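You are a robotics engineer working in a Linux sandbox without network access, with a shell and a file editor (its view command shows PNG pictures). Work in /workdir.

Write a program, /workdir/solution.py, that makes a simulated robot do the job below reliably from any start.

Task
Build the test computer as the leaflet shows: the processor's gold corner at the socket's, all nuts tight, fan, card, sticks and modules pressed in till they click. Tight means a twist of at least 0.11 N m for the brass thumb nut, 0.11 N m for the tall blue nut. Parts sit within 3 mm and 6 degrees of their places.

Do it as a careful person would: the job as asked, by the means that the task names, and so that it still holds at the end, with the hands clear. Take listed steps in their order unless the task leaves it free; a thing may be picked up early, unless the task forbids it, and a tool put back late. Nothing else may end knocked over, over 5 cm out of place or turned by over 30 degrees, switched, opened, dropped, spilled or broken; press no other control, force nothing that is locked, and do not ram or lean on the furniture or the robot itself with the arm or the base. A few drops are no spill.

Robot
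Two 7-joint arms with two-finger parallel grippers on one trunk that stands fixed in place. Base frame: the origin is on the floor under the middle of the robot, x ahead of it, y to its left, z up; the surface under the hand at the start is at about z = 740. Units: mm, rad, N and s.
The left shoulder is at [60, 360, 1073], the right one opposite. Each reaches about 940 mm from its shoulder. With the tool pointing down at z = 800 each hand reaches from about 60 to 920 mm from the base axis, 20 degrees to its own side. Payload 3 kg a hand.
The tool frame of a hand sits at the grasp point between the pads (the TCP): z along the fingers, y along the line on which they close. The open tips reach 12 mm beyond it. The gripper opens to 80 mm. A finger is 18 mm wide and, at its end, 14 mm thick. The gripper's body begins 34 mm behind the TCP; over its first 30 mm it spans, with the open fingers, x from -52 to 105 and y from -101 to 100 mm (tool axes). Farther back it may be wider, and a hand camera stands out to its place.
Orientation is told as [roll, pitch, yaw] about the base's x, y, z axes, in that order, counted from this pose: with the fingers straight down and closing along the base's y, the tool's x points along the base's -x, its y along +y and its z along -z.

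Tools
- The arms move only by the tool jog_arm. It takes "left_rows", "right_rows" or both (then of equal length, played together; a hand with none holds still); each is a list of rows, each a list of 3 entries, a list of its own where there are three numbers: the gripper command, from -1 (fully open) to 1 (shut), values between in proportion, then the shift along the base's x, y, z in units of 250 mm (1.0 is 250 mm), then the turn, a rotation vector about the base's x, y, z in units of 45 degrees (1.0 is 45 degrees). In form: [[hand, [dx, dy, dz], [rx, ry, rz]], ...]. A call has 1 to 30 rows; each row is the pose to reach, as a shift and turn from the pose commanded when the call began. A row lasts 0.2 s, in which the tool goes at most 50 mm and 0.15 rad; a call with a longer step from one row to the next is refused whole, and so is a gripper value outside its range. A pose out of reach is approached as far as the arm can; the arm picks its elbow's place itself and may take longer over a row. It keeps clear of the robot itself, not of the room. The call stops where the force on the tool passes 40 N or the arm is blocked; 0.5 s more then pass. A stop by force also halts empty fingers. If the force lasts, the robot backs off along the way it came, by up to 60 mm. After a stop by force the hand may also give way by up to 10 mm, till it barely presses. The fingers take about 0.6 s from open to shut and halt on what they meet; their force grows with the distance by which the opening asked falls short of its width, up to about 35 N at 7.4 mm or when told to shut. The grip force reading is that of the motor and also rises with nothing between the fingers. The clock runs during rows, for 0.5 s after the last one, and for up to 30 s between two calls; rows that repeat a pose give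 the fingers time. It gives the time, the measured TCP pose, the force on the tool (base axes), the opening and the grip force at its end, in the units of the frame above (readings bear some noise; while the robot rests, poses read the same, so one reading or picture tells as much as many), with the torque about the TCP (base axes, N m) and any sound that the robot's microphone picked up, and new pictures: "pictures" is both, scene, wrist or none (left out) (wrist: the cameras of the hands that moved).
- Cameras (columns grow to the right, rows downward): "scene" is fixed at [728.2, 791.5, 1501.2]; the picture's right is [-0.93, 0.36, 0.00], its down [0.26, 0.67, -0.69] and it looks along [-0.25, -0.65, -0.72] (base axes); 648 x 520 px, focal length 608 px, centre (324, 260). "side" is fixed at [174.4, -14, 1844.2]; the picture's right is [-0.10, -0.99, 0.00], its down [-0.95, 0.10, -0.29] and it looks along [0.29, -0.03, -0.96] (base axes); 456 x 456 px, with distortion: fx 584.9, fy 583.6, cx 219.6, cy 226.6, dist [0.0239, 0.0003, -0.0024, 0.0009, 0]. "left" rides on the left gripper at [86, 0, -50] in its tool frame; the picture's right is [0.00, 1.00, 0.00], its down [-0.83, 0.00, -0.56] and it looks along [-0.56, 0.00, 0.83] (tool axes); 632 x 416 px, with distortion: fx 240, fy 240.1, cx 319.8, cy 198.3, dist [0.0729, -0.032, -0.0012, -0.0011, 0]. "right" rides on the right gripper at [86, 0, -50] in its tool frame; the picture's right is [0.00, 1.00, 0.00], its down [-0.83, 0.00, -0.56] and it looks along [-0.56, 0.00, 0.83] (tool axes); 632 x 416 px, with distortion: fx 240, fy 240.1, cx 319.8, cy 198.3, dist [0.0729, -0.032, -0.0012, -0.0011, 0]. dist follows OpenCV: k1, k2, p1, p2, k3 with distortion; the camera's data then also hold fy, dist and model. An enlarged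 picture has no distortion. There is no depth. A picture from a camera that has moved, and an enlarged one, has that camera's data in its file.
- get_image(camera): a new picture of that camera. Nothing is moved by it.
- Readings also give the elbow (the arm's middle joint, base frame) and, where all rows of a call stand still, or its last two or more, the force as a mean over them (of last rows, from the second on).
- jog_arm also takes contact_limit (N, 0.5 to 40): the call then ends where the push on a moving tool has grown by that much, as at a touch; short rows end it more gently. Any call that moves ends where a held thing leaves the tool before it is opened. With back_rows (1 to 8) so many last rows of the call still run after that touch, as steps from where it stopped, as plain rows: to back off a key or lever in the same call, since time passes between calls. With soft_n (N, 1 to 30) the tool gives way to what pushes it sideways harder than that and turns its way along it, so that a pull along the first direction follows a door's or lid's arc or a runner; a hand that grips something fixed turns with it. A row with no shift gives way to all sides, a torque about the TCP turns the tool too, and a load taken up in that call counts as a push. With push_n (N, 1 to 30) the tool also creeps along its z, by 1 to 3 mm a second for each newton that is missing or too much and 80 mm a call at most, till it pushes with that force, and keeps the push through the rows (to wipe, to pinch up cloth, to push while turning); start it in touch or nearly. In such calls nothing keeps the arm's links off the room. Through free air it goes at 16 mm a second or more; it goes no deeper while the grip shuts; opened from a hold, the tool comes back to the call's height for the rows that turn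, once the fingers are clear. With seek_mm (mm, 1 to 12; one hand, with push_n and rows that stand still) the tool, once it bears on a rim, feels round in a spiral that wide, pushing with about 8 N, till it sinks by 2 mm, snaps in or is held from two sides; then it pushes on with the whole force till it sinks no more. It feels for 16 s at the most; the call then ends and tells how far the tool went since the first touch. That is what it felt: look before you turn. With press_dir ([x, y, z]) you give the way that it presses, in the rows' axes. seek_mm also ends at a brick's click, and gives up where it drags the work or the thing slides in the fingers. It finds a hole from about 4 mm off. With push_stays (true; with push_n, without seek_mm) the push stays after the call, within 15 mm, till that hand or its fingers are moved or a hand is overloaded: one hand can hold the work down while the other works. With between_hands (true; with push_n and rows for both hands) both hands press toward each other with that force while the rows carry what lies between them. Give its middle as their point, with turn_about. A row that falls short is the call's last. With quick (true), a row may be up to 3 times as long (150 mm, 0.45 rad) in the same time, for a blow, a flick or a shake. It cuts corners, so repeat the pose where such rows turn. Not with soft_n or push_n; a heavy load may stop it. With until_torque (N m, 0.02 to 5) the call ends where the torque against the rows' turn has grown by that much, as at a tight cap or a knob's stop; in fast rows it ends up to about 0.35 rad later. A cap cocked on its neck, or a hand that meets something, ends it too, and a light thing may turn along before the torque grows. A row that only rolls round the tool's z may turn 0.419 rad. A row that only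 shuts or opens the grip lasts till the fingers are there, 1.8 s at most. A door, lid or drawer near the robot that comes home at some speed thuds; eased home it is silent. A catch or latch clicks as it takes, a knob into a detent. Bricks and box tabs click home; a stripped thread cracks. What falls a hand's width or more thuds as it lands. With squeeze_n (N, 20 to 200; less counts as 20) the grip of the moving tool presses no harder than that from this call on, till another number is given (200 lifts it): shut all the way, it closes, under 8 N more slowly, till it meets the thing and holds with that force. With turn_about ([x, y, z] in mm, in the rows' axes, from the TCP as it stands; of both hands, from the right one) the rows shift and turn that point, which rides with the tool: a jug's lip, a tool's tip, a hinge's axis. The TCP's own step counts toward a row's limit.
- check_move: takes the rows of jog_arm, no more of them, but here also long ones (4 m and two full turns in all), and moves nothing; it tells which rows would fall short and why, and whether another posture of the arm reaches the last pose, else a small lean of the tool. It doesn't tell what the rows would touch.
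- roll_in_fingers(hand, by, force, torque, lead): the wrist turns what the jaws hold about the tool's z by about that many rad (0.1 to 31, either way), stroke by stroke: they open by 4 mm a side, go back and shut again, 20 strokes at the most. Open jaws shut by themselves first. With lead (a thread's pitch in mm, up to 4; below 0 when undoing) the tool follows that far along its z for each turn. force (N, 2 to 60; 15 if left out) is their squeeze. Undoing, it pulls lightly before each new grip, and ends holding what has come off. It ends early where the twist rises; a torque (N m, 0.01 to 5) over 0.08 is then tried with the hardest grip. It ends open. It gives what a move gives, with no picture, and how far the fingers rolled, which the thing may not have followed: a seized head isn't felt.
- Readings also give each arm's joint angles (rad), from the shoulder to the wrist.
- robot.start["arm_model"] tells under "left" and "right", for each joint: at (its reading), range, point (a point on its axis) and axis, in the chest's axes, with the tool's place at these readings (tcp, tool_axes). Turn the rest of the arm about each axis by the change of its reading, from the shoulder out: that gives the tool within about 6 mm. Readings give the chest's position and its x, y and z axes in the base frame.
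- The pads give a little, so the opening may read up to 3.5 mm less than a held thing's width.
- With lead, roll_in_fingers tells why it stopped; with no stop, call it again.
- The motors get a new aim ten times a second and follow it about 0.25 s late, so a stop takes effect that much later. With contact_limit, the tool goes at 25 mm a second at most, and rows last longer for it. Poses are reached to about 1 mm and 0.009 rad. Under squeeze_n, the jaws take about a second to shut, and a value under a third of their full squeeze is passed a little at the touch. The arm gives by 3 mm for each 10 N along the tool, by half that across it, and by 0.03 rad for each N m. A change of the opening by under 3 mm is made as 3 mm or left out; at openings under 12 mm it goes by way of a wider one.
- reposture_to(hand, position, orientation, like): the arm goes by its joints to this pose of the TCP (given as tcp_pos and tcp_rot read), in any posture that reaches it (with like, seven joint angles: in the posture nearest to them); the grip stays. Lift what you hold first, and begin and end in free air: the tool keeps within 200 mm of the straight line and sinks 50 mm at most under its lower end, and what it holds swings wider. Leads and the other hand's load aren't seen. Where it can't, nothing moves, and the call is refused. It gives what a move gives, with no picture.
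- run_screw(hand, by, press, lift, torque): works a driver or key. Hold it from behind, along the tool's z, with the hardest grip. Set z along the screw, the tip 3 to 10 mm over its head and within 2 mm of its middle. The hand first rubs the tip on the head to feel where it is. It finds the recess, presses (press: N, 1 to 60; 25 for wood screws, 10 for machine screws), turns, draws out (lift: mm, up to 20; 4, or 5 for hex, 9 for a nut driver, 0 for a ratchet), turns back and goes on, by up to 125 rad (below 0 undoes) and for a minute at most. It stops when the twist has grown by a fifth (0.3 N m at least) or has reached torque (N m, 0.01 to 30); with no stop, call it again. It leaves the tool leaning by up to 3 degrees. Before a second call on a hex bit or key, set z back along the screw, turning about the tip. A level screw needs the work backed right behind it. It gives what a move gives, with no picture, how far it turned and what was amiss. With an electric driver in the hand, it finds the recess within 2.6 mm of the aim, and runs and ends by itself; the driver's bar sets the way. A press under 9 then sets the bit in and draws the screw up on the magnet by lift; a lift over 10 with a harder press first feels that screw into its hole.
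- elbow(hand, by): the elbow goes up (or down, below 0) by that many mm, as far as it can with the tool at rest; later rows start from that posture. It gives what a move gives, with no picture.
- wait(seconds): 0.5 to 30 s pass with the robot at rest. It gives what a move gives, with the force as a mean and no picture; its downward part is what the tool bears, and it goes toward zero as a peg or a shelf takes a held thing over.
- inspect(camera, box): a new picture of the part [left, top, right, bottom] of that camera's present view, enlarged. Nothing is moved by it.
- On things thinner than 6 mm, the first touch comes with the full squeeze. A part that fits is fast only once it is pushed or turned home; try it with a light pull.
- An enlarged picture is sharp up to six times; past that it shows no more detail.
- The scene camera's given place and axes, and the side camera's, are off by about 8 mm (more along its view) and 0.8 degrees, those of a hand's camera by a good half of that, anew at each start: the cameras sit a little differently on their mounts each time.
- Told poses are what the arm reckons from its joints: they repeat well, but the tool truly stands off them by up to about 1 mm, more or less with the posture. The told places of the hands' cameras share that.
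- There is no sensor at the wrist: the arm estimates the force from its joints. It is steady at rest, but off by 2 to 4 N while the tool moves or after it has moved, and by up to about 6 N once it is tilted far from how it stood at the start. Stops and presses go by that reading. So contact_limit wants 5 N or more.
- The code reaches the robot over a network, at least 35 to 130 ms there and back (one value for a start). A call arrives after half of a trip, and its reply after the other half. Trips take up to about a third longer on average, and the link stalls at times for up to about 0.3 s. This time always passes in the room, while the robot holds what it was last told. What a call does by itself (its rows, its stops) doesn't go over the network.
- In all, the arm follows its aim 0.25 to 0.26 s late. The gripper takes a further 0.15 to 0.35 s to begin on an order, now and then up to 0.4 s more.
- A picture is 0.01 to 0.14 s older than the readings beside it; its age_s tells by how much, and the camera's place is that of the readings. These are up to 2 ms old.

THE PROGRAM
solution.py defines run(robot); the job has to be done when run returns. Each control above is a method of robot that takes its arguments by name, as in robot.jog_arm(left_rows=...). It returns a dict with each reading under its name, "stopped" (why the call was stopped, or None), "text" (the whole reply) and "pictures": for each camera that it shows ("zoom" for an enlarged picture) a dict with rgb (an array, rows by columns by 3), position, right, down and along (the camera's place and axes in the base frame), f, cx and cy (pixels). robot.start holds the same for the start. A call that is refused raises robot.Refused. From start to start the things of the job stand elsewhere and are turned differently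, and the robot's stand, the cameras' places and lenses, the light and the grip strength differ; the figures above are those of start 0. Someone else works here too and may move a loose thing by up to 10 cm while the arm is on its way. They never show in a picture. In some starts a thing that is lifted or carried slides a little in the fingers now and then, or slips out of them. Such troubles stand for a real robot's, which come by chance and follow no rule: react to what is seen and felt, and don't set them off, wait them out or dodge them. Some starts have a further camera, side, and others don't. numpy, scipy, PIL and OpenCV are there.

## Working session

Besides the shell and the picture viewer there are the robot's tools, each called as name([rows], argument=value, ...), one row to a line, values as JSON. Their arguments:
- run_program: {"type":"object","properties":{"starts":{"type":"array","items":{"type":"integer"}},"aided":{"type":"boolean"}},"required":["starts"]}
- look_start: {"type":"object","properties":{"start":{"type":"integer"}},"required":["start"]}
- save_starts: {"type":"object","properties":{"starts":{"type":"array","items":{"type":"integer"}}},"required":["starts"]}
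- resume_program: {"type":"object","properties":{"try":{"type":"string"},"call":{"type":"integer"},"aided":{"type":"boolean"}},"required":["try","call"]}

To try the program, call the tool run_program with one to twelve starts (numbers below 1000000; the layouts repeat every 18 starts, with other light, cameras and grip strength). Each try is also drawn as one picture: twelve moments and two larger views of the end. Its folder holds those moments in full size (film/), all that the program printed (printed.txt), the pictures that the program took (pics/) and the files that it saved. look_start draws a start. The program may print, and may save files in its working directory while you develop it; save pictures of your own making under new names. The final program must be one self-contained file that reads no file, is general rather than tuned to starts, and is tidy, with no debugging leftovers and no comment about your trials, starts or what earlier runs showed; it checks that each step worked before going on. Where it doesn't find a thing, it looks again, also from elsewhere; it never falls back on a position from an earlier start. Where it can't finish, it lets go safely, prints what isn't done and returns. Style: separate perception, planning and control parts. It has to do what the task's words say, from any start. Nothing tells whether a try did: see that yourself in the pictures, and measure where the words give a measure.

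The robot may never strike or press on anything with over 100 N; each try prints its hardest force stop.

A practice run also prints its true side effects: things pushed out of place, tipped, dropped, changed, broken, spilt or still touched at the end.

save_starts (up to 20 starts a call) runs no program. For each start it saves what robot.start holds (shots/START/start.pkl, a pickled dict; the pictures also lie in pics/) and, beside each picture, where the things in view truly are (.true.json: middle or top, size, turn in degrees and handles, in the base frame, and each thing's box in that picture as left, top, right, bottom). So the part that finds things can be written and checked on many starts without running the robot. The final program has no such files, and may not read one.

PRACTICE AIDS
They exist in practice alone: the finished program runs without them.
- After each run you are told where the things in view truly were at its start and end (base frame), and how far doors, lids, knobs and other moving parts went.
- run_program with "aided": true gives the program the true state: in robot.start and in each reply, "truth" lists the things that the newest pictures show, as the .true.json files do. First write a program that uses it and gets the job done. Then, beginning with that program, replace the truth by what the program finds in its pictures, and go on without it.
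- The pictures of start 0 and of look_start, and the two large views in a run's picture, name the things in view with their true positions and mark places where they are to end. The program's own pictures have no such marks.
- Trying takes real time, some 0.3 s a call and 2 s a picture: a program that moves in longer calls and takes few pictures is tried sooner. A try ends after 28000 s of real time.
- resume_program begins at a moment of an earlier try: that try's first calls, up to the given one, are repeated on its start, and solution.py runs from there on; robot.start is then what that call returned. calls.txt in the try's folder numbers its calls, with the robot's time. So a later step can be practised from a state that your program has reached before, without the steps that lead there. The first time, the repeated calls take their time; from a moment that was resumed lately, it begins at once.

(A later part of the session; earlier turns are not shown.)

```bash
cd /workdir; cat src/44_plan.py
```

```text
# ---------------------------------------------------------------------------
# Planning: holds, transfers, routes and viewpoints
# ---------------------------------------------------------------------------

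FINGER_PLAY = 8.0
MOST_LEAN = 52.0
LOOK_BACK = 65.0
EASY = 24.0
ELBOW_ROOM = 115.0

Stance = namedtuple('Stance', 'cost side tool part', defaults=(None, None, None))
Transfer = namedtuple('Transfer', 'cost thing hold pick put place', defaults=(None,) * 5)
Sweep = namedtuple('Sweep', 'cost side hold first last', defaults=(None,) * 4)
Passage = namedtuple('Passage', 'stops posture onward', defaults=(None, ()))
NO_STANCE, NO_TRANSFER = Stance(np.inf), Transfer(np.inf)


def cheapest(options, default):
    return min(options, key=lambda option: option.cost, default=default)


def lean_of(tools):
    return np.degrees(np.arccos(np.clip(-tools[..., 2, 2], -1, 1)))


def lean_cost(tools):
    return np.where(lean_of(tools) <= MOST_LEAN, (lean_of(tools) / 15) ** 2, np.inf)[()]


class Hold:
    """A way to hold a part: tool is the tool's pose in the part's axes."""

    def __init__(self, kind, pinch, tool, cost):
        self.kind, self.pinch, self.tool, self.cost = kind, pinch, tool, cost
        self.opening = pinch.width + FINGER_PLAY
        self.fingers = finger_skin(pinch.width, self.opening)

    def fits(self):
        """Whether the hand keeps off the rest of the part."""
        skin = carry(inverse(self.tool), self.kind.skin)
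        return (all(solid.distance(skin).min() > 4 for solid in HAND_BODY)
                and all(solid.distance(skin).min() > 1 for solid in finger_solids(self.opening)))


@functools.cache
def holds_of(kind):
    holds = []
    for rank, pinch in enumerate(kind.pinches):
        for sign, pitch, short in itertools.product((1, -1), range(-180, 180, 4), np.arange(0, pinch.slack + 0.1, 1.5)):
            across = turn(x=90 * sign) if pinch.axis[2] else turn(z=heading(sign * pinch.axis) - 90)
            tool = shift(*pinch.spot) @ across @ tool_pose((0, 0, 0), 0, pitch) @ shift(z=-short)
            holds.append(Hold(kind, pinch, tool, min(rank, 1) + 0.2 * short))
    return holds, np.array([hold.tool for hold in holds]), np.array([hold.cost for hold in holds])


def holds_for(kind, *poses):
    """The holds that serve a part in all of these poses, with their costs, the best first."""
    holds, tools, costs = holds_of(kind)
    costs = costs + sum(lean_cost(pose @ tools) for pose in poses)
    return [(costs[index], holds[index]) for index in np.argsort(costs, kind='stable') if costs[index] < np.inf]


def alike(kind, pose):
    """The poses that a part could just as well be said to have."""
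    return [pose @ turn(z=yaw) for yaw in kind.turns] if abs(pose[2, 2]) > 0.9 else [pose]


def lookout(tool):
    """From where the hand's camera has a good view of what the tool is to reach."""
    return shift(z=LOOK_BACK) @ tool


class Setting:
    """The bench without the parts to be moved, and with any places filled: where could a hand stand?"""

    def __init__(self, planner, without, filled):
        self.planner, self.scene, self.arms = planner, planner.scene, planner.arms
        parts = [(thing.kind, thing.pose) for thing in self.scene.things if thing not in without]
        parts += [(place.kind, self.scene.pose_of(place)) for place in filled]
        solids = [solid.moved(pose) for kind, pose in parts for solid in kind.bodies]
        self.relief = Relief(planner.fixed.origin, planner.fixed.heights, solids)
        self.stances = {}

    def tool_cost(self, side, tool, fingers, limit=np.inf):
        """What speaks against a pose, its lean apart; not worked out beyond the limit."""
        arm = self.arms[side]
        if not arm.may_reach(tool):
            return np.inf
        cost = (arm.twist(tool) / 110) ** 2 + (max(0.0, -arm.sign * tool[1, 3] - 60) / 70) ** 2
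        cost += self.planner.shunning(side, tool)
        for term in (lambda: self.relief.crowding(tool, fingers), lambda: self.planner.strain(side, tool)):
            cost = cost + term() if cost < limit else np.inf
        return cost

    def stance(self, side, hold, poses):
        """The best way for a hand to have this hold on a part in one of these poses."""
        key = side, hold, poses[0].tobytes()
        if key not in self.stances:
            arm, best = self.arms[side], NO_STANCE
            for pose in sorted(poses, key=lambda pose: abs(arm.twist(pose @ hold.tool))):
                tool = pose @ hold.tool
                cost = self.tool_cost(side, tool, hold.fingers, best.cost)
                if cost < best.cost and self.planner.strain(side, lookout(tool)) < np.inf:
                    best = Stance(cost, side, tool, pose)
            self.stances[key] = best
        return self.stances[key]

    def transfer(self, thing, start, goal, place=None, limit=np.inf):
        """The best way to take a part at one pose and to let it go at another."""
        starts, goals = alike(thing.kind, start), alike(thing.kind, goal)
        best = Transfer(limit)
        for (cost, hold), side in itertools.product(holds_for(thing.kind, start, goal), self.arms):
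            cost += 0.5 * (side != self.planner.busy_side)
            if cost < best.cost and hold.fits:
                put = self.stance(side, hold, goals)
                pick = self.stance(side, hold, starts) if cost + put.cost < best.cost else NO_STANCE
                if cost + pick.cost + put.cost < best.cost:
                    best = Transfer(cost + pick.cost + put.cost, thing, hold, pick, put, place)
        return best if best.thing else NO_TRANSFER

    def sides_for(self, kind, pose, *others, limit=np.inf):
        """The hands that could have a part in this pose, with a hold that would serve other poses too."""
        poses, holds = alike(kind, pose), holds_for(kind, pose, *others)
        return [side for side in self.arms if any(
            hold.fits and cost + self.stance(side, hold, poses).cost < limit for cost, hold in holds if cost < limit)]

    def gaps(self):
        """For each cell, the distance to the nearest that is not known to be bare bench."""
        bare = np.zeros(self.relief.heights.shape, np.uint8)
        bare[self.relief.cells(self.scene.spots[self.scene.seen])] = 1
        bare = cv2.dilate(bare, np.ones((17, 17), np.uint8)) & (self.relief.heights < TABLE + 0.5)
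        return cv2.distanceTransform(bare, cv2.DIST_L2, 5)

    def free_poses(self, thing, wish):
        """Poses on the bare bench that a part could take, the best first; wish gives a place's cost."""
        kind, spots = thing.kind, self.scene.spots[self.scene.seen]
        lying = [rest for rest in kind.rests if abs(rest[2, 2]) < 0.9]
        options, wishes = [], [wish(spot) for spot in spots]
        for rest in lying if kind in TOPPLING else kind.rests:
            change = 0 if rest[2, 2] > 0.9 else 1 + angle_between(rest[2, :3], thing.pose[2, :3]) / 10
            for yaw in range(0, 360 // len(kind.turns) if abs(rest[2, 2]) > 0.9 else 360, 30):
                pose = turn(z=yaw) @ rest
                outline = carry(pose, kind.skin[::len(kind.skin) // 500 + 1])
                gaps = self.gaps[self.relief.cells(spots[:, None] + outline)].min(1)
                options += [(change + max(0.0, 60 - gap) / 8 + cost, shift(*spot[:2], TABLE) @ pose)
                            for spot, gap, cost in zip(spots, gaps, wishes) if gap > 6]
        chosen = {}
        for _, pose in sorted(options, key=lambda option: option[0]):
            near = chosen.setdefault(pose[:3, :3].tobytes(), [])
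            if all(length(other - pose[:2, 3]) > 50 for other in near):
                near.append(pose[:2, 3])
                yield pose

    def detour(self, thing, goal, wish, later=None):
        """A transfer to a free spot from which the part can go on to its goal, if it has one.

        later is the setting in which it will go on, where that is not this one.
        """
        kind, later = thing.kind, later or self
        takers = self.sides_for(kind, thing.pose)
        givers = takers if goal is None else later.sides_for(kind, goal, thing.pose) or later.sides_for(kind, goal)

        def cost_of(spot):
            return wish(spot) + sum(min(max(0.0, length(spot[:2] - self.arms[side].points[0, :2]) - 620) / 15
                                        for side in sides) for sides in (takers, givers))

        found = []
        for rank, pose in enumerate(itertools.islice(later.free_poses(thing, cost_of), 600 * bool(takers and givers))):
            limit = cheapest(found, NO_TRANSFER).cost - 0.03 * rank
            second = Transfer(0.0) if goal is None else later.transfer(thing, pose, goal, limit=limit)
            first = self.transfer(thing, thing.pose, pose, limit=limit - second.cost) if second.cost < limit else second
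            if first.thing:
                found.append(first._replace(cost=first.cost + second.cost + 0.03 * rank))
            if found and 0.03 * rank > 0.1 * found[-1].cost:
                break
        return cheapest(found, NO_TRANSFER)

    def sweep(self, nut):
        """The widest turn that a hand can give a nut on its stud, in yaws of the tool."""
        seat, best = shift(*self.scene.pose_of(nut.place)[:3, 3] - UP), Sweep(np.inf)
        for (base, hold), (side, arm) in itertools.product(holds_for(nut.kind, seat), self.arms.items()):
            base += lean_of(hold.tool) / 2 + (side != self.planner.busy_side)
            if base + 5 < best.cost and hold.tool[1, 1] > 0.5 and lean_of(hold.tool) < 17:
                yaws = heading(arm.wrist(seat @ hold.tool)) - 45 * arm.sign + np.arange(150, -151, -10)
                costs = [self.tool_cost(side, seat @ turn(z=yaw) @ hold.tool, hold.fingers) for yaw in yaws]
                for first, last in itertools.combinations(range(len(yaws)), 2):
                    span = yaws[first] - yaws[last]
                    cost = base + max(costs[first:last + 1]) + 900 / span
                    if 25 < span < 185 and cost < best.cost:
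                        best = Sweep(cost, side, hold, yaws[first], yaws[last])
        return best

    def best_tool(self, options, fingers):
        """The best of some poses, each with a cost of its own, for either hand."""
        best = NO_STANCE
        for (cost, tool), side in itertools.product(sorted(options, key=lambda option: option[0]), self.arms):
            cost += 0.5 * (side != self.planner.busy_side)
            cost += self.tool_cost(side, tool, fingers, best.cost - cost)
            best = Stance(cost, side, tool) if cost < best.cost else best
        return best

    def crowning(self, thing):
        """How shut fingers can bear on a part in its place."""
        spot, yaw = thing.kind.crown
        seat = self.scene.pose_of(thing.place)
        tools = [seat @ tool_pose(spot, yaw + half, pitch) @ shift(z=-FINGER_TIP)
                 for half in (0, 180) for pitch in range(-20, 21, 5)]
        return self.best_tool([(lean_cost(tool), tool) for tool in tools], finger_skin(0.0))

    def vantage(self, target, distance, yaw=0.0, pitch=22.0):
        """From where a hand's camera looks at a point, as nearly as may be with this yaw and pitch."""
        options = []
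        for swing, tip in itertools.product(range(-180, 180, 30), (-30, -20, -10, 0, 10)):
            camera = tool_pose((0, 0, 0), yaw + swing, pitch + tip) @ CAMERA_MOUNT
            tool = tool_pose(target - distance * camera[:3, 2] - camera[:3, 3], yaw + swing, pitch + tip)
            options.append((abs(swing) / 12 + abs(tip) / 4, tool))
        return self.best_tool(options, finger_skin(OPEN))

    def route(self, side, start, end, points):
        """The stops of a move: up as far as the points on the tool need it, across and down."""
        routes = []
        for limit in (np.inf, self.scene.tray[0, 3] - 30):
            corners = [start, *[placed(pose, np.minimum(pose[:3, 3], (limit, np.inf, np.inf)))
                                for pose in (start, end) if pose[0, 3] > limit], end]
            poses = [start] + [pose for leg in zip(corners, corners[1:]) for pose in self.arms[side].way(*leg, 15)]
            floor = TABLE + 70 * (length((end - start)[:2, 3]) > 120)
            level = max(pose[2, 3] + max(18 - self.relief.headroom(shape, 11), floor - shape[:, 2].min())
                        for pose in poses for shape in [carry(pose, points)])
            stops = [at_height(pose, max(level, pose[2, 3])) for pose in corners]
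            stops = stops[:1] * 2 * int(level > start[2, 3]) + stops[1:] + [stops[-1], end] * int(level > end[2, 3])
            routes.append((level + 30 * len(corners), stops))
        return [start] + min(routes, key=lambda route: route[0])[1]

    def passage(self, side, joints, start, end, points, loaded):
        """A route. Where the arm would fare badly on it, or its posture has drifted, it leads to a
        roomy spot first, where the arm takes a fresh posture, and onward from there."""
        arm, rate = self.arms[side], functools.partial(self.planner.roughness, side)
        stops, posture = self.route(side, start, end, points), arm.posture(end)
        roughness, ending = rate(joints, stops)
        drifted = abs(ending[2]) > abs(posture[2]) + (1.2 if loaded else 0.6)
        if roughness < 1 and not drifted:
            return Passage(stops)
        hub = min(self.scene.tray[0, 3] - 30, 600), -30 + 130 * arm.sign, 1010
        inward = [self.route(side, start, placed(pose, hub), points) for pose in (arm.levelled(start), start)]
        inward = min(inward, key=lambda stops: max(0.9, rate(joints, stops)[0]))
        onward = [self.route(side, placed(pose, hub), end, points) for pose in (arm.levelled(end), end)]
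        postures = [arm.posture(onward[0][0]), rate(posture, onward[1][::-1])[1]]
        rates = [max(0.9, rate(*option)[0]) for option in zip(postures, onward)]
        if max(rate(joints, inward)[0], min(rates)) > max(1.0, roughness):
            return Passage(stops)
        return Passage(inward, postures[np.argmin(rates)], onward[np.argmin(rates)])


class Planner:
    """Chooses the next transfer, and remembers the poses that did not work out."""

    def __init__(self, scene, arms):
        self.scene, self.arms = scene, arms
        self.fixed = Relief(scene.tray[:2, 3] - (400, 340), np.full((740, 1400), TABLE, np.float32), scene.fixtures)
        self.busy_side = 'right'
        self.shunned = []

    def setting(self, *without, filled=()):
        return Setting(self, without, filled)

    def elbow_cost(self, elbow_y):
        room = elbow_y - self.scene.tray[1, 3] - BENCH_Y[0]
        return max(0.0, 170 - room) / 10 if room > ELBOW_ROOM else np.inf

    def strain(self, side, tool):
        cost, elbow_y = self.arms[side].strain(tool)
        return cost + self.elbow_cost(elbow_y)

    def roughness(self, side, joints, stops):
        """How badly the arm would fare on a move, where below 1 is well; and its joints at the end."""
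        arm = self.arms[side]
        track = arm.follow(joints, stops)
        frames = [arm.forward(joints) for joints in track]
        spare = arm.spare(track).min(0)
        faults = [(0.45 - spare[[0, 1, 2, 4]].min()) / 0.1, (0.3 - spare.min()) / 0.12,
                  np.abs(np.diff(track, axis=0)).max() / 0.35, length((frames[-1][0] - stops[-1])[:3, 3]) / 3,
                  min(self.elbow_cost(min(frame[1][3, 1] for frame in frames)) / 4.5, 9.0)]
        return max(faults), track[-1]

    def shunning(self, side, tool):
        return 6.0 * sum(side == other.side and length((tool - other.tool)[:3, 3]) < 15
                         and np.abs(tool - other.tool)[:3, :3].max() < 0.3 for other in self.shunned)

    def goal(self, place):
        """The pose in which a part may be let go at the latest."""
        return shift(z=place.inside - 2) @ self.scene.pose_of(place)

    def delivery(self, places):
        """The transfer of a loose part to one of these places, or else one that leads up to it."""
        place = max(places, key=lambda place: min(length(self.goal(place)[:3, 3] - arm.points[0])
                                                  for arm in self.arms.values()))
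        goal = self.goal(place)
        settings = {thing: self.setting(thing) for thing in self.scene.loose(place.kind)}
        best = NO_TRANSFER
        for thing, setting in settings.items():
            best = cheapest([best, setting.transfer(thing, thing.pose, goal, place, best.cost)], best)
        if best.cost > 36:
            for thing, setting in settings.items():
                relay = setting.detour(thing, goal, lambda spot: (length(spot - thing.middle) + length(spot - goal[:3, 3])) / 200)
                best = cheapest([best, relay._replace(cost=relay.cost + 14)], best)
        return best

    def forestalling(self):
        """A transfer that moves a part which the growing build would put out of reach."""
        for number, places in enumerate(STEPS):
            filled = [place for earlier in STEPS[:number] for place in earlier if not self.scene.at(place)]
            for thing in self.scene.loose(places[0].kind) if BOARD_PLACE in filled else ():
                later = self.setting(thing, *self.scene.of(BOARD), filled=filled)
                if not later.sides_for(thing.kind, thing.pose, limit=EASY):
                    now = self.setting(thing)
                    transfer = now.detour(thing, self.goal(places[0]), lambda spot: length(spot - thing.middle) / 200,
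                                          self.setting(thing, filled=filled))
                    if transfer.thing and transfer.pick.cost < EASY / 2:
                        return transfer
        return NO_TRANSFER

    def clearing(self, thing):
        """A transfer that takes a neighbour out of the way to a part."""
        others = [other for other in self.scene.loose() if other is not thing
                  and length(other.middle - thing.middle) < 125 + other.kind.radius]
        others.sort(key=lambda other: (not self.setting(thing, other).sides_for(thing.kind, thing.pose),
                                       length(other.middle - thing.middle) - other.kind.radius))
        transfers = (self.removal(other, thing.middle) for other in others
                     if other.kind not in TOPPLING or abs(other.pose[2, 2]) < 0.9)
        return next((transfer for transfer in transfers if transfer.thing), NO_TRANSFER)

    def removal(self, thing, avoided):
        """A transfer that takes a part well away from a point."""
        clear = 150 + thing.kind.radius
        return self.setting(thing).detour(
            thing, None, lambda spot: max(0.0, clear - length(spot - avoided)) / 12 + length(spot - thing.middle) / 200)
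```

```bash
cd /workdir; cat src/50_hand.py src/52_eyes.py
```

```text
# ---------------------------------------------------------------------------
# Control: one hand and its camera
# ---------------------------------------------------------------------------

class Link:
    """The connection to the robot, with its newest readings and a count of the clicks it has heard."""

    def __init__(self, robot):
        self.robot = robot
        self.readings = dict(robot.start)
        self.clicks = 0

    def call(self, control, **arguments):
        try:
            reply = getattr(self.robot, control)(**arguments)
        except self.robot.Refused as refusal:
            raise Trouble(f'{control} was refused: {refusal}') from refusal
        self.readings.update(reply)
        self.clicks += any('heard' in line and ('snap' in line or 'click' in line) for line in reply['text'].split('\n'))
        return reply


class Hand:
    """Moves one hand, works its fingers and takes its pictures."""

    def __init__(self, link, side):
        self.link, self.side = link, side
        self.arm = Arm(link.robot.start, side)
        self.opening = OPEN
        self.aim = self.pose
        self.mount = CAMERA_MOUNT
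        self.balance = np.ones(3)
        self.lens = link.robot.start['pictures'].get(side) or link.call('get_image', camera=side)['pictures'][side]

    def reading(self, name):
        return np.array(self.link.readings[f'{self.side}_{name}'], float)

    @property
    def pose(self):
        pose = shift(*self.reading('tcp_pos'))
        pose[:3, :3] = Rotation.from_euler('xyz', self.reading('tcp_rot')).as_matrix()
        return pose @ DOWNWARD

    @property
    def position(self):
        return self.reading('tcp_pos')

    @property
    def width(self):
        return float(self.reading('grip_width'))

    @property
    def joints(self):
        return self.reading('joint angles')

    def jog(self, poses, openings=None, **options):
        """Pass through these poses in one call, and keep track of what the arm now aims at."""
        openings = openings or [self.opening] * len(poses)
        self.opening = openings[-1]
        rows = [[float(1 - opening / 40), ((pose[:3, 3] - self.aim[:3, 3]) / 250).tolist(),
                 (turn_between(self.aim, pose) / 45).tolist()] for pose, opening in zip(poses, openings)]
        reply = self.link.call('jog_arm', **{f'{self.side}_rows': rows}, pictures='none', **options)
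        wanted, miss = poses[-1], self.position - poses[-1][:3, 3]
        yielded = reply['stopped'] or {'push_n', 'soft_n'} & set(options)
        if yielded or length(miss) > 3:
            self.aim = self.pose
        else:
            self.aim = placed(turn(*0.25 * turn_between(wanted, self.pose)) @ wanted, wanted[:3, 3] + 0.25 * miss)
        return reply

    def go(self, *targets, step=40.0, **options):
        """Move straight from one target to the next; gives the last reply."""
        stops = [self.aim, *targets]
        poses = [pose for start, end in zip(stops, stops[1:]) for pose in self.arm.way(start, end, step)]
        while True:
            reply = self.jog(poses[:28], **options)
            if reply['stopped'] or len(poses) <= 28:
                return reply
            poses = self.arm.way(self.aim, poses[28], step) + poses[29:]

    def take_posture(self, pose, joints):
        angles = Rotation.from_matrix((pose @ DOWNWARD)[:3, :3]).as_euler('xyz')
        self.link.call('reposture_to', hand=self.side, position=pose[:3, 3].tolist(), orientation=angles.tolist(),
                       like=np.asarray(joints).tolist())
        self.aim = self.pose

    def set_fingers(self, opening, **options):
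        self.opening = float(np.clip(opening, 0, OPEN))
        return self.jog([self.aim] * 3, **options)

    def snap(self, points=None):
        """A picture enlarged about these points, or else the camera's whole view."""
        rows, columns = self.lens['rgb'].shape[:2]
        frame = np.array([0, 0, columns, rows])
        if points is not None:
            pixels = View(self.lens, self.pose @ self.mount).project(points)
            low, high = np.clip(pixels.min(0), 0, frame[2:]), np.clip(pixels.max(0), 0, frame[2:])
            half = frame[2:] / 2 * np.clip(((high - low) / frame[2:]).max(), 1 / 6, 1)
            middle = np.clip((low + high) / 2, half, frame[2:] - half)
            frame = np.r_[middle - half, middle + half]
        reply = self.link.call('inspect', camera=self.side, box=[int(round(value)) for value in frame])
        return reply['pictures']['zoom']

    def view(self, points=None, load=None):
        """A view in the base frame; load is what the hand holds, as solids and their pose in the tool."""
        blockers = [(finger_solids(self.width) + HAND_BODY[:1], self.pose)]
        if load:
            blockers.append((load[0], self.pose @ load[1]))
        return View(self.snap(points), self.pose @ self.mount, self.balance, blockers)

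    def calibrate(self):
        """Find where the camera sits on the hand, from pictures of the fingers."""
        sights = []
        for opening, sides in ((14, (0,)), (OPEN, (-1, 1))):
            self.set_fingers(opening)
            self.link.call('wait', seconds=0.5)
            for side in sides:
                middle = np.array([0, side * (self.width / 2 + 10), -4])
                picture = self.snap(carry(self.pose, middle + [(0, -42, 0), (0, 42, 0)]))
                sights.append((View(picture, CAMERA_MOUNT), finger_seams(self.width)))
        self.mount, self.balance, score = fit_camera(sights)
        return score


# ---------------------------------------------------------------------------
# Control: looking and measuring
# ---------------------------------------------------------------------------

def find_again(hand, scene, thing):
    """Measure a loose part closely; False if it is not where it was."""
    kind = thing.kind
    view = hand.view(surroundings(kind, thing.pose, 14)).behind(scene.blockers([thing]))
    tilts = 3 * (kind is BOARD)
    merit, pose = judge(view, kind, thing.pose, loose_doubt(kind, thing.pose, 4, 4, tilts))
    merit, pose = judge(view, kind, pose, loose_doubt(kind, pose, 1, 1, tilts / 3))
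    if merit > STILL_THERE:
        thing.pose = pose
    return merit > STILL_THERE


def measure_build(hand, scene, place=None, load=None):
    """Measure where the build stands, most closely about a place; False if it is not where it was."""
    base = scene.base
    targets = [carry(base.pose, base.kind.corners)]
    if place is not None:
        targets.append(carry(scene.pose_of(place), [(x, y, 0) for x in (-30, 30) for y in (-45, 45)]))
    views = [hand.view(points, load and (load.thing.kind.bodies, load.pose)).behind(
        scene.blockers([base, load and load.thing])) for points in targets]
    pose, _ = fit_shape([(views[0], base.kind.solids)], base.pose, (5, 5, 0, 0, 0, 2))
    pose, score = fit_shape([(view, base.kind.solids) for view in views], pose, (1, 1, 0, 0, 0, 0.5), rounds=2)
    if score > STILL_THERE:
        scene.move_build(pose)
    return score > STILL_THERE


def measure_seated(hand, scene, thing, highest):
    """The merit of a part in its place and its pose there, up to so high above its seat."""
    kind, seat = thing.kind, scene.pose_of(thing.place)
    seat = min(alike(kind, seat), key=lambda pose: length(turn_between(pose, thing.pose)))
    points = np.vstack([surroundings(kind, shift(z=height) @ seat, 8) for height in (0, highest)])
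    view = hand.view(points).behind(scene.blockers([thing]))
    spin = 0 if kind.round else 1
    fits = [judge(view, kind, shift(z=height) @ seat, (0.3, 0.3, 3, 0, 0, 0)) for height in np.arange(0, highest + 1, 5)]
    pose = max(fits, key=lambda fit: fit[0])[1]
    return judge(view, kind, pose, (1.5, 1.5, 0, 1.5, 1.5, 3 * spin))


class Load:
    """A part in a hand: pose is its pose in the tool's axes, kept up by looking at it."""

    def __init__(self, hand, thing, hold, pose):
        self.hand, self.thing, self.hold, self.width = hand, thing, hold, hand.width
        self.origin = thing.pose
        self.pose = self.centred(inverse(hand.pose) @ pose)
        self.taken = self.pose
        self.first_sight, self.first_score = self.sight(self.pose, 2)

    def centred(self, pose):
        """The pose as the pads leave it: midway between them and square to them."""
        spot, axis = carry(pose, self.hold.pinch.spot), pose[:3, :3] @ self.hold.pinch.axis
        return shift(spot[0], 0, spot[2]) @ aligning(axis, (0, np.sign(axis[1]), 0)) @ shift(*-spot) @ pose

    def sight(self, guess, doubt):
        """The pose that the camera sees, free to have slid and turned between the pads."""
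        kind, tool = self.thing.kind, self.hand.pose
        view = self.hand.view(surroundings(kind, tool @ self.taken, 8))
        pose, _ = refit([view], kind.solids, tool @ guess, tool, (doubt, 0, doubt, 0, 1.5 * doubt, 0))
        pose, score = refit([view], kind.solids, pose, tool, (1, 0.4, 1, 0.4, 1.5, 0.4), rounds=2)
        return inverse(tool) @ pose, score

    @property
    def held(self):
        return self.hand.opening == 0 and self.hand.width > max(2.0, self.width - 4)

    def update(self):
        """Take account of any sliding since the part was taken."""
        seen, score = self.sight(self.pose @ inverse(self.taken) @ self.first_sight, 5)
        slide = seen @ inverse(self.first_sight)
        corners = carry(self.taken, self.thing.kind.corners)
        slid = np.linalg.norm(carry(slide, corners) - corners, axis=1).max() > 1.2
        if score > 0.6 * self.first_score:
            self.pose = self.centred(slide @ self.taken) if slid else self.taken
```

```bash
cd /workdir; cat src/54_handling.py src/60_job.py; cat dev/hook.py
```

```text
# ---------------------------------------------------------------------------
# Control: moving, taking and fitting parts
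# ---------------------------------------------------------------------------

REST_POSES = {'left': tool_pose((620, 480, 1040)), 'right': tool_pose((620, -360, 1040))}
TOUCH_N, FEEL_N, PRESS_N = 6, 8, 30
THREAD_PITCH = 0.8
TIGHT_NM = 0.17


class Handling:
    """What the hands can do with the parts."""

    def __init__(self, link, hands, scene):
        self.link, self.hands, self.scene = link, hands, scene
        self.planner = Planner(scene, {side: hand.arm for side, hand in hands.items()})

    # Moving and looking

    def travel(self, hand, target, load=None, opening=None):
        """Go to a pose over all that stands in the way; the other hand makes room first."""
        for other in self.hands.values():
            if other is not hand and length(other.position - REST_POSES[other.side][:3, 3]) > 20:
                self.follow_route(other, REST_POSES[other.side])
        self.planner.busy_side = hand.side
        self.follow_route(hand, target, load, opening)

    def follow_route(self, hand, target, load=None, opening=None):
        points = [body_skin()[::3], finger_skin(OPEN, 40.0, 0.0)[::3]]
        if load:
            points.append(carry(load.pose, load.thing.kind.skin))
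        passage = self.planner.setting(load and load.thing).passage(
            hand.side, hand.joints, hand.aim, target, np.vstack(points), bool(load))
        rise, *stops = passage.stops[1:]
        if opening is not None:
            if length((rise - hand.aim)[:2, 3]) < 1 and length(turn_between(rise, hand.aim)) < 1:
                self.move(hand, rise)
            hand.opening = opening
        self.move(hand, rise, *stops, load=load)
        if passage.onward:
            hand.take_posture(passage.onward[0], passage.posture)
            self.move(hand, *passage.onward, load=load)

    def move(self, hand, *targets, load=None, **options):
        """A move through free air, which has to arrive."""
        reply = hand.go(*targets, **options)
        if load and not load.held:
            raise Trouble(f'the {load.thing.kind.name} slipped out of the fingers')
        if length(hand.position - targets[-1][:3, 3]) > 4 or length(turn_between(hand.pose, targets[-1])) > 3:
            raise Trouble(f'the {hand.side} hand did not arrive: {reply["stopped"] or "out of reach"}')

    def look_at(self, target, distance, **wishes):
        """Bring a camera to bear on a point; gives its hand."""
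        stance = self.planner.setting().vantage(np.asarray(target, float), distance, **wishes)
        if stance.side is None:
            raise Trouble('no camera gets to see that place')
        self.travel(self.hands[stance.side], stance.tool, opening=OPEN)
        return self.hands[stance.side]

    def look_around(self, hand):
        self.scene.take_in(hand.view(), hand.view)

    def check_build(self, hand, place=None, load=None):
        if not measure_build(hand, self.scene, place, load):
            raise BuildMoved('the build is not where it was')

    # Taking and putting

    def carry_out(self, transfer):
        hand = self.hands[transfer.pick.side]
        if transfer.place is BOARD_PLACE:
            self.travel(hand, shift(-60, 0, 120) @ transfer.put.tool, opening=OPEN)
            self.check_build(hand)
        load = self.pick(hand, transfer)
        try:
            self.move(hand, shift(z=16) @ hand.aim, load=load, step=5)
            if transfer.place:
                self.seat(load, transfer.place, transfer.put.part)
            else:
                self.set_down(load, transfer.put.part)
        except Trouble:
            self.planner.shunned += [transfer.pick, transfer.put]
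            self.put_back(load)
            raise

    def pick(self, hand, transfer):
        """Measure a part from close by and shut the fingers on it."""
        thing, hold, stance = transfer.thing, transfer.hold, transfer.pick
        relief = self.planner.setting().relief
        outlook = lookout(stance.tool)
        self.planner.shunned.append(stance)
        self.travel(hand, shift(z=max(0.0, 8 - relief.sinking(outlook, hold.fingers, 4))) @ outlook,
                    opening=min(OPEN, hold.opening + 16))
        before = thing.pose
        if not find_again(hand, self.scene, thing):
            self.scene.things.remove(thing)
            self.look_around(hand)
            raise Trouble(f'the {thing.kind.name} is not where it was')
        pose = thing.pose @ inverse(before) @ stance.part
        tool = pose @ hold.tool
        blocked = -self.planner.setting(thing).relief.sinking(tool, hold.fingers)
        if blocked > 1.5:
            raise Trouble(f'there is no room for the hand at the {thing.kind.name}')
        tool = shift(z=max(0.0, blocked)) @ tool
        hand.opening = hold.opening
        self.move(hand, shift(z=45) @ tool, *[shift(z=26) @ tool] * 2)
        hand.go(tool, step=5, contact_limit=10)
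        if hand.position[2] - tool[2, 3] > 2.5:
            raise Trouble(f'the fingers met something at the {thing.kind.name}')
        hand.set_fingers(0)
        if not -3.5 < hand.width - hold.pinch.width < 1.5:
            hand.set_fingers(hold.opening)
            raise Trouble(f'the fingers did not get the {thing.kind.name}')
        self.planner.shunned.pop()
        return Load(hand, thing, hold, pose)

    def lower(self, load, goal, entry):
        """Bring a part down toward its goal till it touches; gives how far above that it is."""
        hand, tool = load.hand, goal @ inverse(load.pose)
        start = shift(z=entry + 4) @ tool
        sinking = self.planner.setting(load.thing).relief.sinking(start, load.hold.fingers)
        if sinking < -1:
            raise Trouble(f'there is no room to put the {load.thing.kind.name}')
        self.move(hand, start, start, load=load, step=20)
        hand.go(shift(z=-np.clip(sinking + 1.5, 0, entry + 6.5)) @ start, step=3, contact_limit=TOUCH_N)
        return self.height(load, goal)

    def height(self, load, goal):
        if not load.held:
            raise Trouble(f'the {load.thing.kind.name} slipped out of the fingers')
        return (load.hand.pose @ load.pose)[2, 3] - goal[2, 3]

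    def let_go(self, load):
        hand = load.hand
        load.thing.pose = hand.pose @ load.pose
        hand.set_fingers(load.hold.opening)
        self.withdraw(hand)

    def withdraw(self, hand):
        """Up from the work, to where the camera sees it well."""
        work = hand.aim
        self.move(hand, *[shift(z=28) @ work] * 2, lookout(work), step=14)

    def set_down(self, load, goal, entry=4.0):
        """Put a part on the bench, or back into its holder."""
        self.travel(load.hand, shift(z=entry + 25) @ goal @ inverse(load.pose), load)
        load.update()
        if self.lower(load, goal, entry) > 6:
            raise Trouble(f'the {load.thing.kind.name} met something on its way down')
        self.let_go(load)
        load.thing.pose = at_height(load.thing.pose, goal[2, 3])
        if not find_again(load.hand, self.scene, load.thing):
            self.scene.things.remove(load.thing)
            self.look_around(load.hand)

    def put_back(self, load):
        """After a trouble: return the part to where it came from, or else forget where it is."""
        if load.held:
            try:
                self.set_down(load, load.origin, 12.0)
            except Trouble:
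                if load.held:
                    load.hand.go(at_height(load.hand.aim, TABLE), step=5, contact_limit=TOUCH_N)
        if load.hand.opening == 0:
            load.hand.set_fingers(load.hold.opening)
            self.scene.things.remove(load.thing)
            self.scene.lost_at = load.hand.position

    def seat(self, load, place, planned):
        """Bring a part onto its stud or into its slot, press it if it is held for that, and let go."""
        hand, thing, clicks = load.hand, load.thing, self.link.clicks
        spin = inverse(self.planner.goal(place)) @ planned
        hover = shift(z=place.entry + 32)
        self.travel(hand, hover @ self.scene.pose_of(place) @ spin @ inverse(load.pose), load)
        for _ in range(3):
            if place is not BOARD_PLACE:
                self.check_build(hand, place, load)
            load.update()
            goal = self.scene.pose_of(place) @ spin
            height = self.lower(load, goal, place.entry)
            presses = place.fixing == 'press' and length(load.hold.pinch.spot[:2]) < 5
            if self.link.clicks == clicks and (presses or height > place.inside):
                hand.jog([hand.aim] * 2, push_n=PRESS_N if presses else FEEL_N, seek_mm=3, press_dir=[0, 0, -1])
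                height = self.height(load, goal)
            if height <= place.inside or self.link.clicks > clicks:
                break
            self.move(hand, shift(z=12) @ hand.aim, hover @ goal @ inverse(load.pose), load=load, step=10)
        else:
            raise Trouble(f'the {thing.kind.name} does not go in')
        thing.place, thing.done = place, place.fixing == 'press' and self.link.clicks > clicks
        self.let_go(load)
        self.check_seated(hand, thing)

    def check_seated(self, hand, thing):
        """Look whether a part that was just let go is in its place; if not, it counts as loose again."""
        place = thing.place
        merit, pose = measure_seated(hand, self.scene, thing, place.entry + 4)
        off = inverse(self.scene.pose_of(place)) @ pose
        highest = place.entry if place.fixing else 2.5
        fits = merit > STILL_THERE and length(off[:2, 3]) < 2.5 and off[2, 3] < highest and angle_between(off[:3, 2], UP) < 5
        if fits or thing.done:
            thing.done = thing.done or not place.fixing
            thing.pose = pose if place is BOARD_PLACE or not thing.done else at_height(pose, pose[2, 3] - off[2, 3])
            return
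        thing.place, thing.pose = None, pose
        if merit <= STILL_THERE:
            self.scene.things.remove(thing)
            self.scene.lost_at = hand.position
        raise Trouble(f'the {thing.kind.name} is not in its place')

    # Making fast

    def press_home(self, thing):
        """Press a part that stands in its slot with shut fingers, till it clicks."""
        stance, clicks = self.planner.setting(thing).crowning(thing), self.link.clicks
        if stance.side is None:
            raise Trouble(f'no hand gets to press the {thing.kind.name}')
        hand, before = self.hands[stance.side], self.scene.base.pose
        self.planner.shunned.append(stance)
        self.travel(hand, shift(z=45) @ stance.tool, opening=0.0)
        self.check_build(hand, thing.place)
        tool = self.scene.base.pose @ inverse(before) @ stance.tool
        self.move(hand, *[shift(z=thing.place.entry + 6) @ tool] * 2, step=20)
        hand.go(shift(z=-2) @ tool, step=3, contact_limit=TOUCH_N)
        for _ in range(2):
            if self.link.clicks == clicks:
                hand.jog([hand.aim] * 8, push_n=PRESS_N, press_dir=[0, 0, -1])
        thing.done = self.link.clicks > clicks
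        hand.go(shift(z=10) @ hand.aim, step=5)
        hand.opening = 40.0
        self.withdraw(hand)
        self.check_seated(hand, thing)
        if not thing.done:
            raise Trouble(f'the {thing.kind.name} did not click')

    def screw_home(self, nut):
        """Turn a nut that sits on its stud, stroke by stroke, till it is tight."""
        sweep = self.planner.setting(nut).sweep(nut)
        if sweep.cost == np.inf:
            raise Trouble(f'no hand gets to turn the {nut.kind.name}')
        hand, hold = self.hands[sweep.side], sweep.hold

        def tool_at(yaw, height):
            return shift(*self.scene.pose_of(nut.place)[:3, 3] + height * UP) @ turn(z=yaw) @ hold.tool

        self.travel(hand, shift(z=LOOK_BACK - 10) @ tool_at(sweep.first, 0), opening=hold.opening)
        self.check_build(hand, nut.place)
        self.check_seated(hand, nut)
        height = max(0.0, (nut.pose - self.scene.pose_of(nut.place))[2, 3])
        self.move(hand, *[tool_at(sweep.first, height + 22)] * 2)
        hand.go(tool_at(sweep.first, height), step=5, contact_limit=10)
        hand.set_fingers(0)
        span = sweep.first - sweep.last
        yaws = np.linspace(sweep.first, sweep.last, int(np.ceil(span / 20)) + 1)
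        drop, tight = THREAD_PITCH * span / 360, False
        for _ in range(int((height + 3) / drop) + 2):
            if abs(hand.width - hold.pinch.width + 1) > 2.5:
                break
            heights = np.maximum(0.0, np.linspace(height, height - drop, len(yaws)))
            halted = hand.jog([tool_at(*row) for row in zip(yaws, heights)][1:], until_torque=0.22)['stopped']
            height = heights[-1]
            reached = yaws.mean() + wrap(heading(hand.aim[:3, 1]) - 90 - yaws.mean())
            back = [tool_at(yaw, height) for yaw in yaws[::-1] if yaw > min(reached + 1, yaws[1])]
            hand.jog([hand.aim, *back, back[-1]], [hold.opening] * (len(back) + 1) + [0.0])
            tight = bool(halted or height == 0) and self.proves_tight(hand, lambda yaw: tool_at(sweep.first + yaw, height), hold)
            if tight:
                break
        hand.set_fingers(hold.opening)
        self.withdraw(hand)
        self.check_seated(hand, nut)
        nut.done = tight and (nut.pose - self.scene.pose_of(nut.place))[2, 3] < 2.5
        if not nut.done:
            raise Trouble(f'the {nut.kind.name} is not tight')

    def proves_tight(self, hand, tool_at, hold):
        """Turn a gripped nut on in small steps, and back with open fingers: does it resist enough?"""
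        def twists(yaws):
            return [hand.jog([tool_at(yaw)])[f'{hand.side}_wrist_torque'][2] for yaw in yaws]

        loaded = np.convolve(twists(np.arange(-3, -28, -3)), np.ones(4) / 4, 'valid').max()
        hand.set_fingers(hold.opening)
        idle = np.mean(twists([-20, -13, -6, 3, 2, 1, 0])[3:])
        if loaded - idle < TIGHT_NM:
            hand.set_fingers(0)
        return loaded - idle >= TIGHT_NM


# ---------------------------------------------------------------------------
# The job
# ---------------------------------------------------------------------------

# Where the cameras look when they search the bench, about the tray's middle.
SEARCH_TARGETS = [(-40, -60), (-40, 200), (-60, 430), (-60, 680), (130, 690)]
TRAY_OUTLOOKS = [tool_pose((540, -300, 1060), 0, 22), tool_pose((600, -220, 1080), 0, 15),
                 tool_pose((500, -380, 1040), 30, 22)]
MOST_TROUBLES = 10


def get_ready(hands):
    """Calibrate both cameras and find the tray; gives the scene."""
    for hand in hands.values():
        for x in (560, 470, 520):
            hand.go(tool_pose((x, 300 * hand.arm.sign, 970), 0, 15))
            if hand.calibrate() > 0.35:
                break
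    hand = hands['right']
    for outlook in TRAY_OUTLOOKS:
        hand.go(outlook)
        tray = find_tray(hand.view(), hand.view)
        if tray is not None:
            return Scene(tray)
    raise Trouble('the parts tray is not to be seen')


class Job:
    """Takes the leaflet's steps in their order."""

    def __init__(self, link, hands, scene):
        self.scene, self.hands = scene, hands
        self.handling = Handling(link, hands, scene)
        self.planner = self.handling.planner
        self.searches = 0

    def open_places(self, places):
        return [place for place in places if not (self.scene.at(place) and self.scene.at(place).done)]

    def build(self):
        self.search(lambda: False)
        if not self.scene.of(FRAME) and not self.search(lambda: self.scene.of(FRAME)):
            raise Trouble('the frame is not to be seen')
        for places in STEPS:
            self.take_step(places)

    def take_step(self, places):
        troubles = moves = 0
        while self.open_places(places):
            try:
                moves += 1
                self.advance(self.open_places(places))
            except Trouble as trouble:
                troubles += 1
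                print(f'Trouble: {trouble}.')
                if troubles >= MOST_TROUBLES:
                    raise
                self.recover(trouble)
            if moves > 40:
                raise Trouble(f'the {places[0].kind.name} does not get to its place')

    def advance(self, places):
        """Do the next thing that these places need."""
        seated = next(filter(None, map(self.scene.at, places)), None)
        if seated and seated.place.fixing == 'screw':
            self.handling.screw_home(seated)
        elif seated:
            self.handling.press_home(seated)
        else:
            self.handling.carry_out(self.next_transfer(places))

    def next_transfer(self, places):
        kind = places[0].kind
        if not self.scene.loose(kind):
            self.search_lost(kind)
        transfer = self.planner.delivery(places)
        for thing in self.scene.loose(kind):
            transfer = transfer if transfer.thing else self.planner.clearing(thing)
        for board in self.scene.loose(BOARD):
            if not self.scene.loose(kind):
                transfer = self.planner.removal(board, board.middle)
        if not transfer.thing:
            raise Trouble(f'no {kind.name} can be brought to its place')
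        return transfer

    def search(self, enough):
        """Look the bench over, each time from other places, till enough is found."""
        yaw, offset, distance = [(0, 0, 350), (-60, 60, 290), (60, -60, 290), (0, 110, 250)][self.searches % 4]
        self.searches += 1
        targets = SEARCH_TARGETS[::-1 if self.planner.busy_side == 'left' else 1]
        for x, y in targets:
            if not enough():
                self.handling.look_around(self.handling.look_at(carry(self.scene.tray, (x, y + offset, 0)), distance, yaw=yaw))
        return bool(enough())

    def search_lost(self, kind):
        """Look where a part was last lost, else everywhere; a mainboard that may cover it comes first."""
        if self.scene.lost_at is not None:
            spot, self.scene.lost_at = self.scene.lost_at, None
            self.handling.look_around(self.handling.look_at((*spot[:2], TABLE), 270))
        elif self.scene.loose(BOARD) and self.searches == 1:
            self.scene.lost_at = self.scene.loose(BOARD)[0].middle
            self.searches += 1
            return
        if not self.scene.loose(kind):
            self.search(lambda: self.scene.loose(kind))

    def recover(self, trouble):
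        """Get the hand clear of the work, and find the build anew if it has moved."""
        hand = self.hands[self.planner.busy_side]
        if hand.position[2] < TABLE + 150:
            hand.go(shift(z=45) @ hand.aim, step=10, contact_limit=15)

    def finish(self):
        for hand in self.hands.values():
            self.handling.follow_route(hand, REST_POSES[hand.side])


def run(robot):
    link = Link(robot)
    hands = {side: Hand(link, side) for side in ('left', 'right')}
    undone = [place for places in STEPS for place in places]
    try:
        job = Job(link, hands, get_ready(hands))
        try:
            job.build()
        finally:
            undone = job.open_places(undone)
            job.finish()
    except Trouble as trouble:
        print(f'Stopped: {trouble}.')
    print('Not done: ' + ', '.join(place.kind.name for place in undone) if undone else 'The computer is built.')


# ---- development hooks (not part of the final program) ----
import pickle as _pk, os as _os, time as _time, sys as _sys, json as _json
np.set_printoptions(precision=2,suppress=True,linewidth=200)
cv2.setNumThreads(1)
_LOG=open('log.txt','a',buffering=1); _N=[0,0]; _os.makedirs('views',exist_ok=True); _T0=_time.time()
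def dbg(*a): print(' '.join(' '.join(map(str,(f'[{_N[1]}]',*a))).split()),file=_LOG)
def six(T): return np.r_[T[:3,3],Rotation.from_matrix(T[:3,:3]).as_rotvec(degrees=True)]
def tl(T): return f'({T[0,3]:.0f},{T[1,3]:.0f},{T[2,3]:.0f} y{heading(T[:3,1])-90:.0f} p{np.degrees(np.arcsin(np.clip(T[2,0],-1,1))):.0f})'
_call=Link.call; _S=['left']; _G={}
def _logged(self,control,**kw):
    try: r=_call(self,control,**kw)
    except Trouble as e: dbg('REFUSED',e); raise
    _N[1]+=1; _G['link']=self
    if control!='inspect':
        side=kw.get('hand') or ('left' if 'left_rows' in kw else 'right' if 'right_rows' in kw else _S[0]); _S[0]=side
        o={k:v for k,v in kw.items() if not k.endswith('rows') and k not in('pictures','hand','press_dir')}
        rows=kw.get(side+'_rows')
        extra=[l for l in r['text'].split('\n') if l.strip() and 'joints allow' not in l and not l.startswith(('time_s','left_','right_','chest','truth'))]
        if side+'_tcp_pos' in r:
            x=' | '.join(extra)
            for u,w in(('the force on the tool changed by as much as was asked','TOUCH'),("; the commanded pose now lies on the row's line, as far along as the tool got",''),('; the commanded pose is now the measured one',''),(' (left hand)',''),(' (right hand)',''),('stopped in ',''),('tool went since the first touch','went'),('it sank and bears again, or is held from two sides','SANK/HELD')): x=x.replace(u,w)
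            f=lambda v,n=1:' '.join(f'{t:.{n}f}' for t in v)
            print(f'[{_N[1]}]',side[0],'' if rows else control,f'{len(rows)}r g{40*(1-rows[-1][0]):.0f}' if rows else '',' '.join(f'{k[:7]}={v}' for k,v in o.items()),'>',f(r[side+'_tcp_pos']),'|',f(np.degrees(r[side+'_tcp_rot'])),'| F',f(r[side+'_ft_force'],0),'T',f(r[side+'_wrist_torque'],2),'w',r[side+'_grip_width'],'E',f(r[side+'_elbow'][1:],0),x[:400],file=_LOG)
    return r
Link.call=_logged
_snap=Hand.snap
def _kept(self,points=None):
    p=_snap(self,points); _N[0]+=1
    f=_sys._getframe(2); tag=f.f_code.co_name
    if tag.startswith('<'): tag=f.f_back.f_code.co_name
    d={k:p[k] for k in('f','cx','cy','position','right','down','along')}
    sc=_G.get('scene')
    d.update(png=cv2.imencode('.jpg',p['rgb'],[1,97,cv2.IMWRITE_JPEG_SAMPLING_FACTOR,cv2.IMWRITE_JPEG_SAMPLING_FACTOR_444])[1],cam=self.side,pose=self.pose,mount=self.mount,balance=self.balance,w=self.width,tag=tag,call=_N[1],truth=self.link.readings.get('truth'),state=sc and _state(sc))
    _pk.dump(d,open(f'views/{_N[0]:03d}.pkl','wb'))
    return p
Hand.snap=_kept
_PL=[FRAME_PLACE]+[p for ps in STEPS for p in ps]
def _state(sc): return dict(tray=sc.tray,seen=np.packbits(sc.seen),things=[(t.kind.name,t.pose,_PL.index(t.place) if t.place else None,t.done) for t in sc.things])
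def _restore(d):
    sc=Scene(d['tray']); sc.seen=np.unpackbits(d['seen'])[:len(sc.seen)]>0
    for n,pose,pl,done in d['things']:
        t=Thing(next(k for k in KINDS if k.name==n),pose); t.place=None if pl is None else _PL[pl]; t.done=done; sc.things.append(t)
    return sc
def _wrap(owner,name,after,before=None):
    get=(lambda:owner[name]) if isinstance(owner,dict) else (lambda:getattr(owner,name)); f=get()
    def g(*a,**k):
        b=before(*a,**k) if before else None
        r=f(*a,**k); after(r,b,*a,**k); return r
    owner.__setitem__(name,g) if isinstance(owner,dict) else setattr(owner,name,g)
_g=globals(); _nop=lambda *a,**k:None
_wrap(Scene,'__init__',lambda r,b,s,tray:(_G.update(scene=s),dbg('tray',six(tray))))
_wrap(Hand,'calibrate',lambda r,b,h:dbg('calib',h.side,round(r,2),six(inverse(CAMERA_MOUNT)@h.mount),h.balance))
_wrap(_g,'identify',lambda r,b,v,kind,*a:dbg('id',f'v{_N[0]}',kind.name,round(r[0],2),r[1][:3,3].round(1),'yaw',round(heading(r[1][:3,1])-90),'tilt',round(angle_between(r[1][:3,2],UP))))
_wrap(_g,'judge',lambda r,b,*a:_G.update(merit=r[0]))
_wrap(_g,'fit_shape',lambda r,b,*a,**k:_G.update(score=r[1]))
_wrap(_g,'find_again',lambda r,b,h,sc,t:dbg('again',f'v{_N[0]}',t.kind.name,r,round(_G['merit'],2),'d',(t.pose-b)[:3,3].round(1),turn_between(b,t.pose).round(1)),lambda h,sc,t:t.pose)
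_wrap(_g,'measure_build',lambda r,b,h,sc,*a:dbg('build',f'v{_N[0]}',r,round(_G['score'],2),six(sc.base.pose),'d',(sc.base.pose-b)[:2,3]),lambda h,sc,*a:sc.base.pose)
_wrap(_g,'measure_seated',lambda r,b,h,sc,t,*a:dbg('seated',f'v{_N[0]}',t.kind.name,round(r[0],2),six(inverse(min(alike(t.kind,sc.pose_of(t.place)),key=lambda p:length(turn_between(p,r[1]))))@r[1]).round(1)))
_wrap(Load,'sight',lambda r,b,s,*a:dbg('sight',f'v{_N[0]}',s.thing.kind.name,round(r[1],2),six(r[0]@inverse(getattr(s,'first_sight',s.taken))).round(1)))
_wrap(Handling,'height',lambda r,b,s,load,goal:dbg('height',load.thing.kind.name,round(r,1),'xy',((load.hand.pose@load.pose)-goal)[:2,3].round(1)))
_wrap(Handling,'proves_tight',lambda r,b,*a:dbg('proof',r))
_wrap(Setting,'sweep',lambda r,b,*a:dbg('sweep',round(r.cost,1),r.side,r.hold and r.hold.tool[2,3],r.first and round(r.first),r.last and round(r.last)))
def _tr(s,t): dbg('TRANSFER',t.thing.kind.name,t.pick.side,round(t.cost,1),tl(t.pick.tool),'->',tl(t.put.tool),'PLACE' if t.place else 'ASIDE',t.hold.tool[:3,3].round(1))
_wrap(Handling,'carry_out',_nop,_tr)
def _adv(job,places):
    dbg('==',places[0].kind.name,len(places),f"sim {job.handling.link.readings['time_s']:.0f} real {_time.time()-_T0:.0f} cpu {_time.process_time():.0f}")
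    _pk.dump(dict(scene=_state(job.scene),hands={s:(h.mount,h.balance,h.opening,h.aim) for s,h in job.hands.items()},busy=job.planner.busy_side,searches=job.searches,lost=job.scene.lost_at,
      start={k:v for k,v in job.handling.link.robot.start.items() if k in('arm_model','chest position')},lens={s:h.lens for s,h in job.hands.items()} if not _os.path.exists('states') else None),
      open((_os.makedirs('states',exist_ok=True) or 'states')+f'/{_N[1]:04d}.pkl','wb'))
_wrap(Job,'advance',_nop,_adv)
_wrap(Job,'recover',_nop,lambda j,t:dbg('TROUBLE',t))
_CFG=_json.load(open('/workdir/dev/cfg.json')); _run=run
def run(robot):
    if 'arm_model' in robot.start:
        if _CFG.get('stop'): STEPS[_CFG['stop']-1:]=[]
        _run(robot)
        if 'scene' in _G: _pk.dump(_state(_G['scene']),open('end.pkl','wb'))
        dbg('END',f"sim {_G['link'].readings['time_s']:.0f} real {_time.time()-_T0:.0f} cpu {_time.process_time():.0f}"); return
    import glob
    folder=glob.glob(f"/workdir/runs/{_CFG['try']}")[0]; files=sorted(glob.glob(folder+'/states/*.pkl'))
    first=_pk.load(open(files[0],'rb')); d=_pk.load(open(f"{folder}/states/{_CFG['call']:04d}.pkl",'rb'))
    robot.start={**first['start'],**robot.start,'pictures':first['lens']}
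    link=Link(robot); hands={s:Hand(link,s) for s in('left','right')}
    for s,h in hands.items(): h.mount,h.balance,h.opening,h.aim=d['hands'][s]
    job=Job(link,hands,_restore(d['scene'])); job.planner.busy_side=d['busy']; job.searches=d['searches']; job.scene.lost_at=d['lost']
    if _CFG.get('stop'): STEPS[_CFG['stop']-1:]=[]
    try:
        for places in STEPS: job.take_step(places)
    except Trouble as e: print('Stopped',e)
    job.finish()
```

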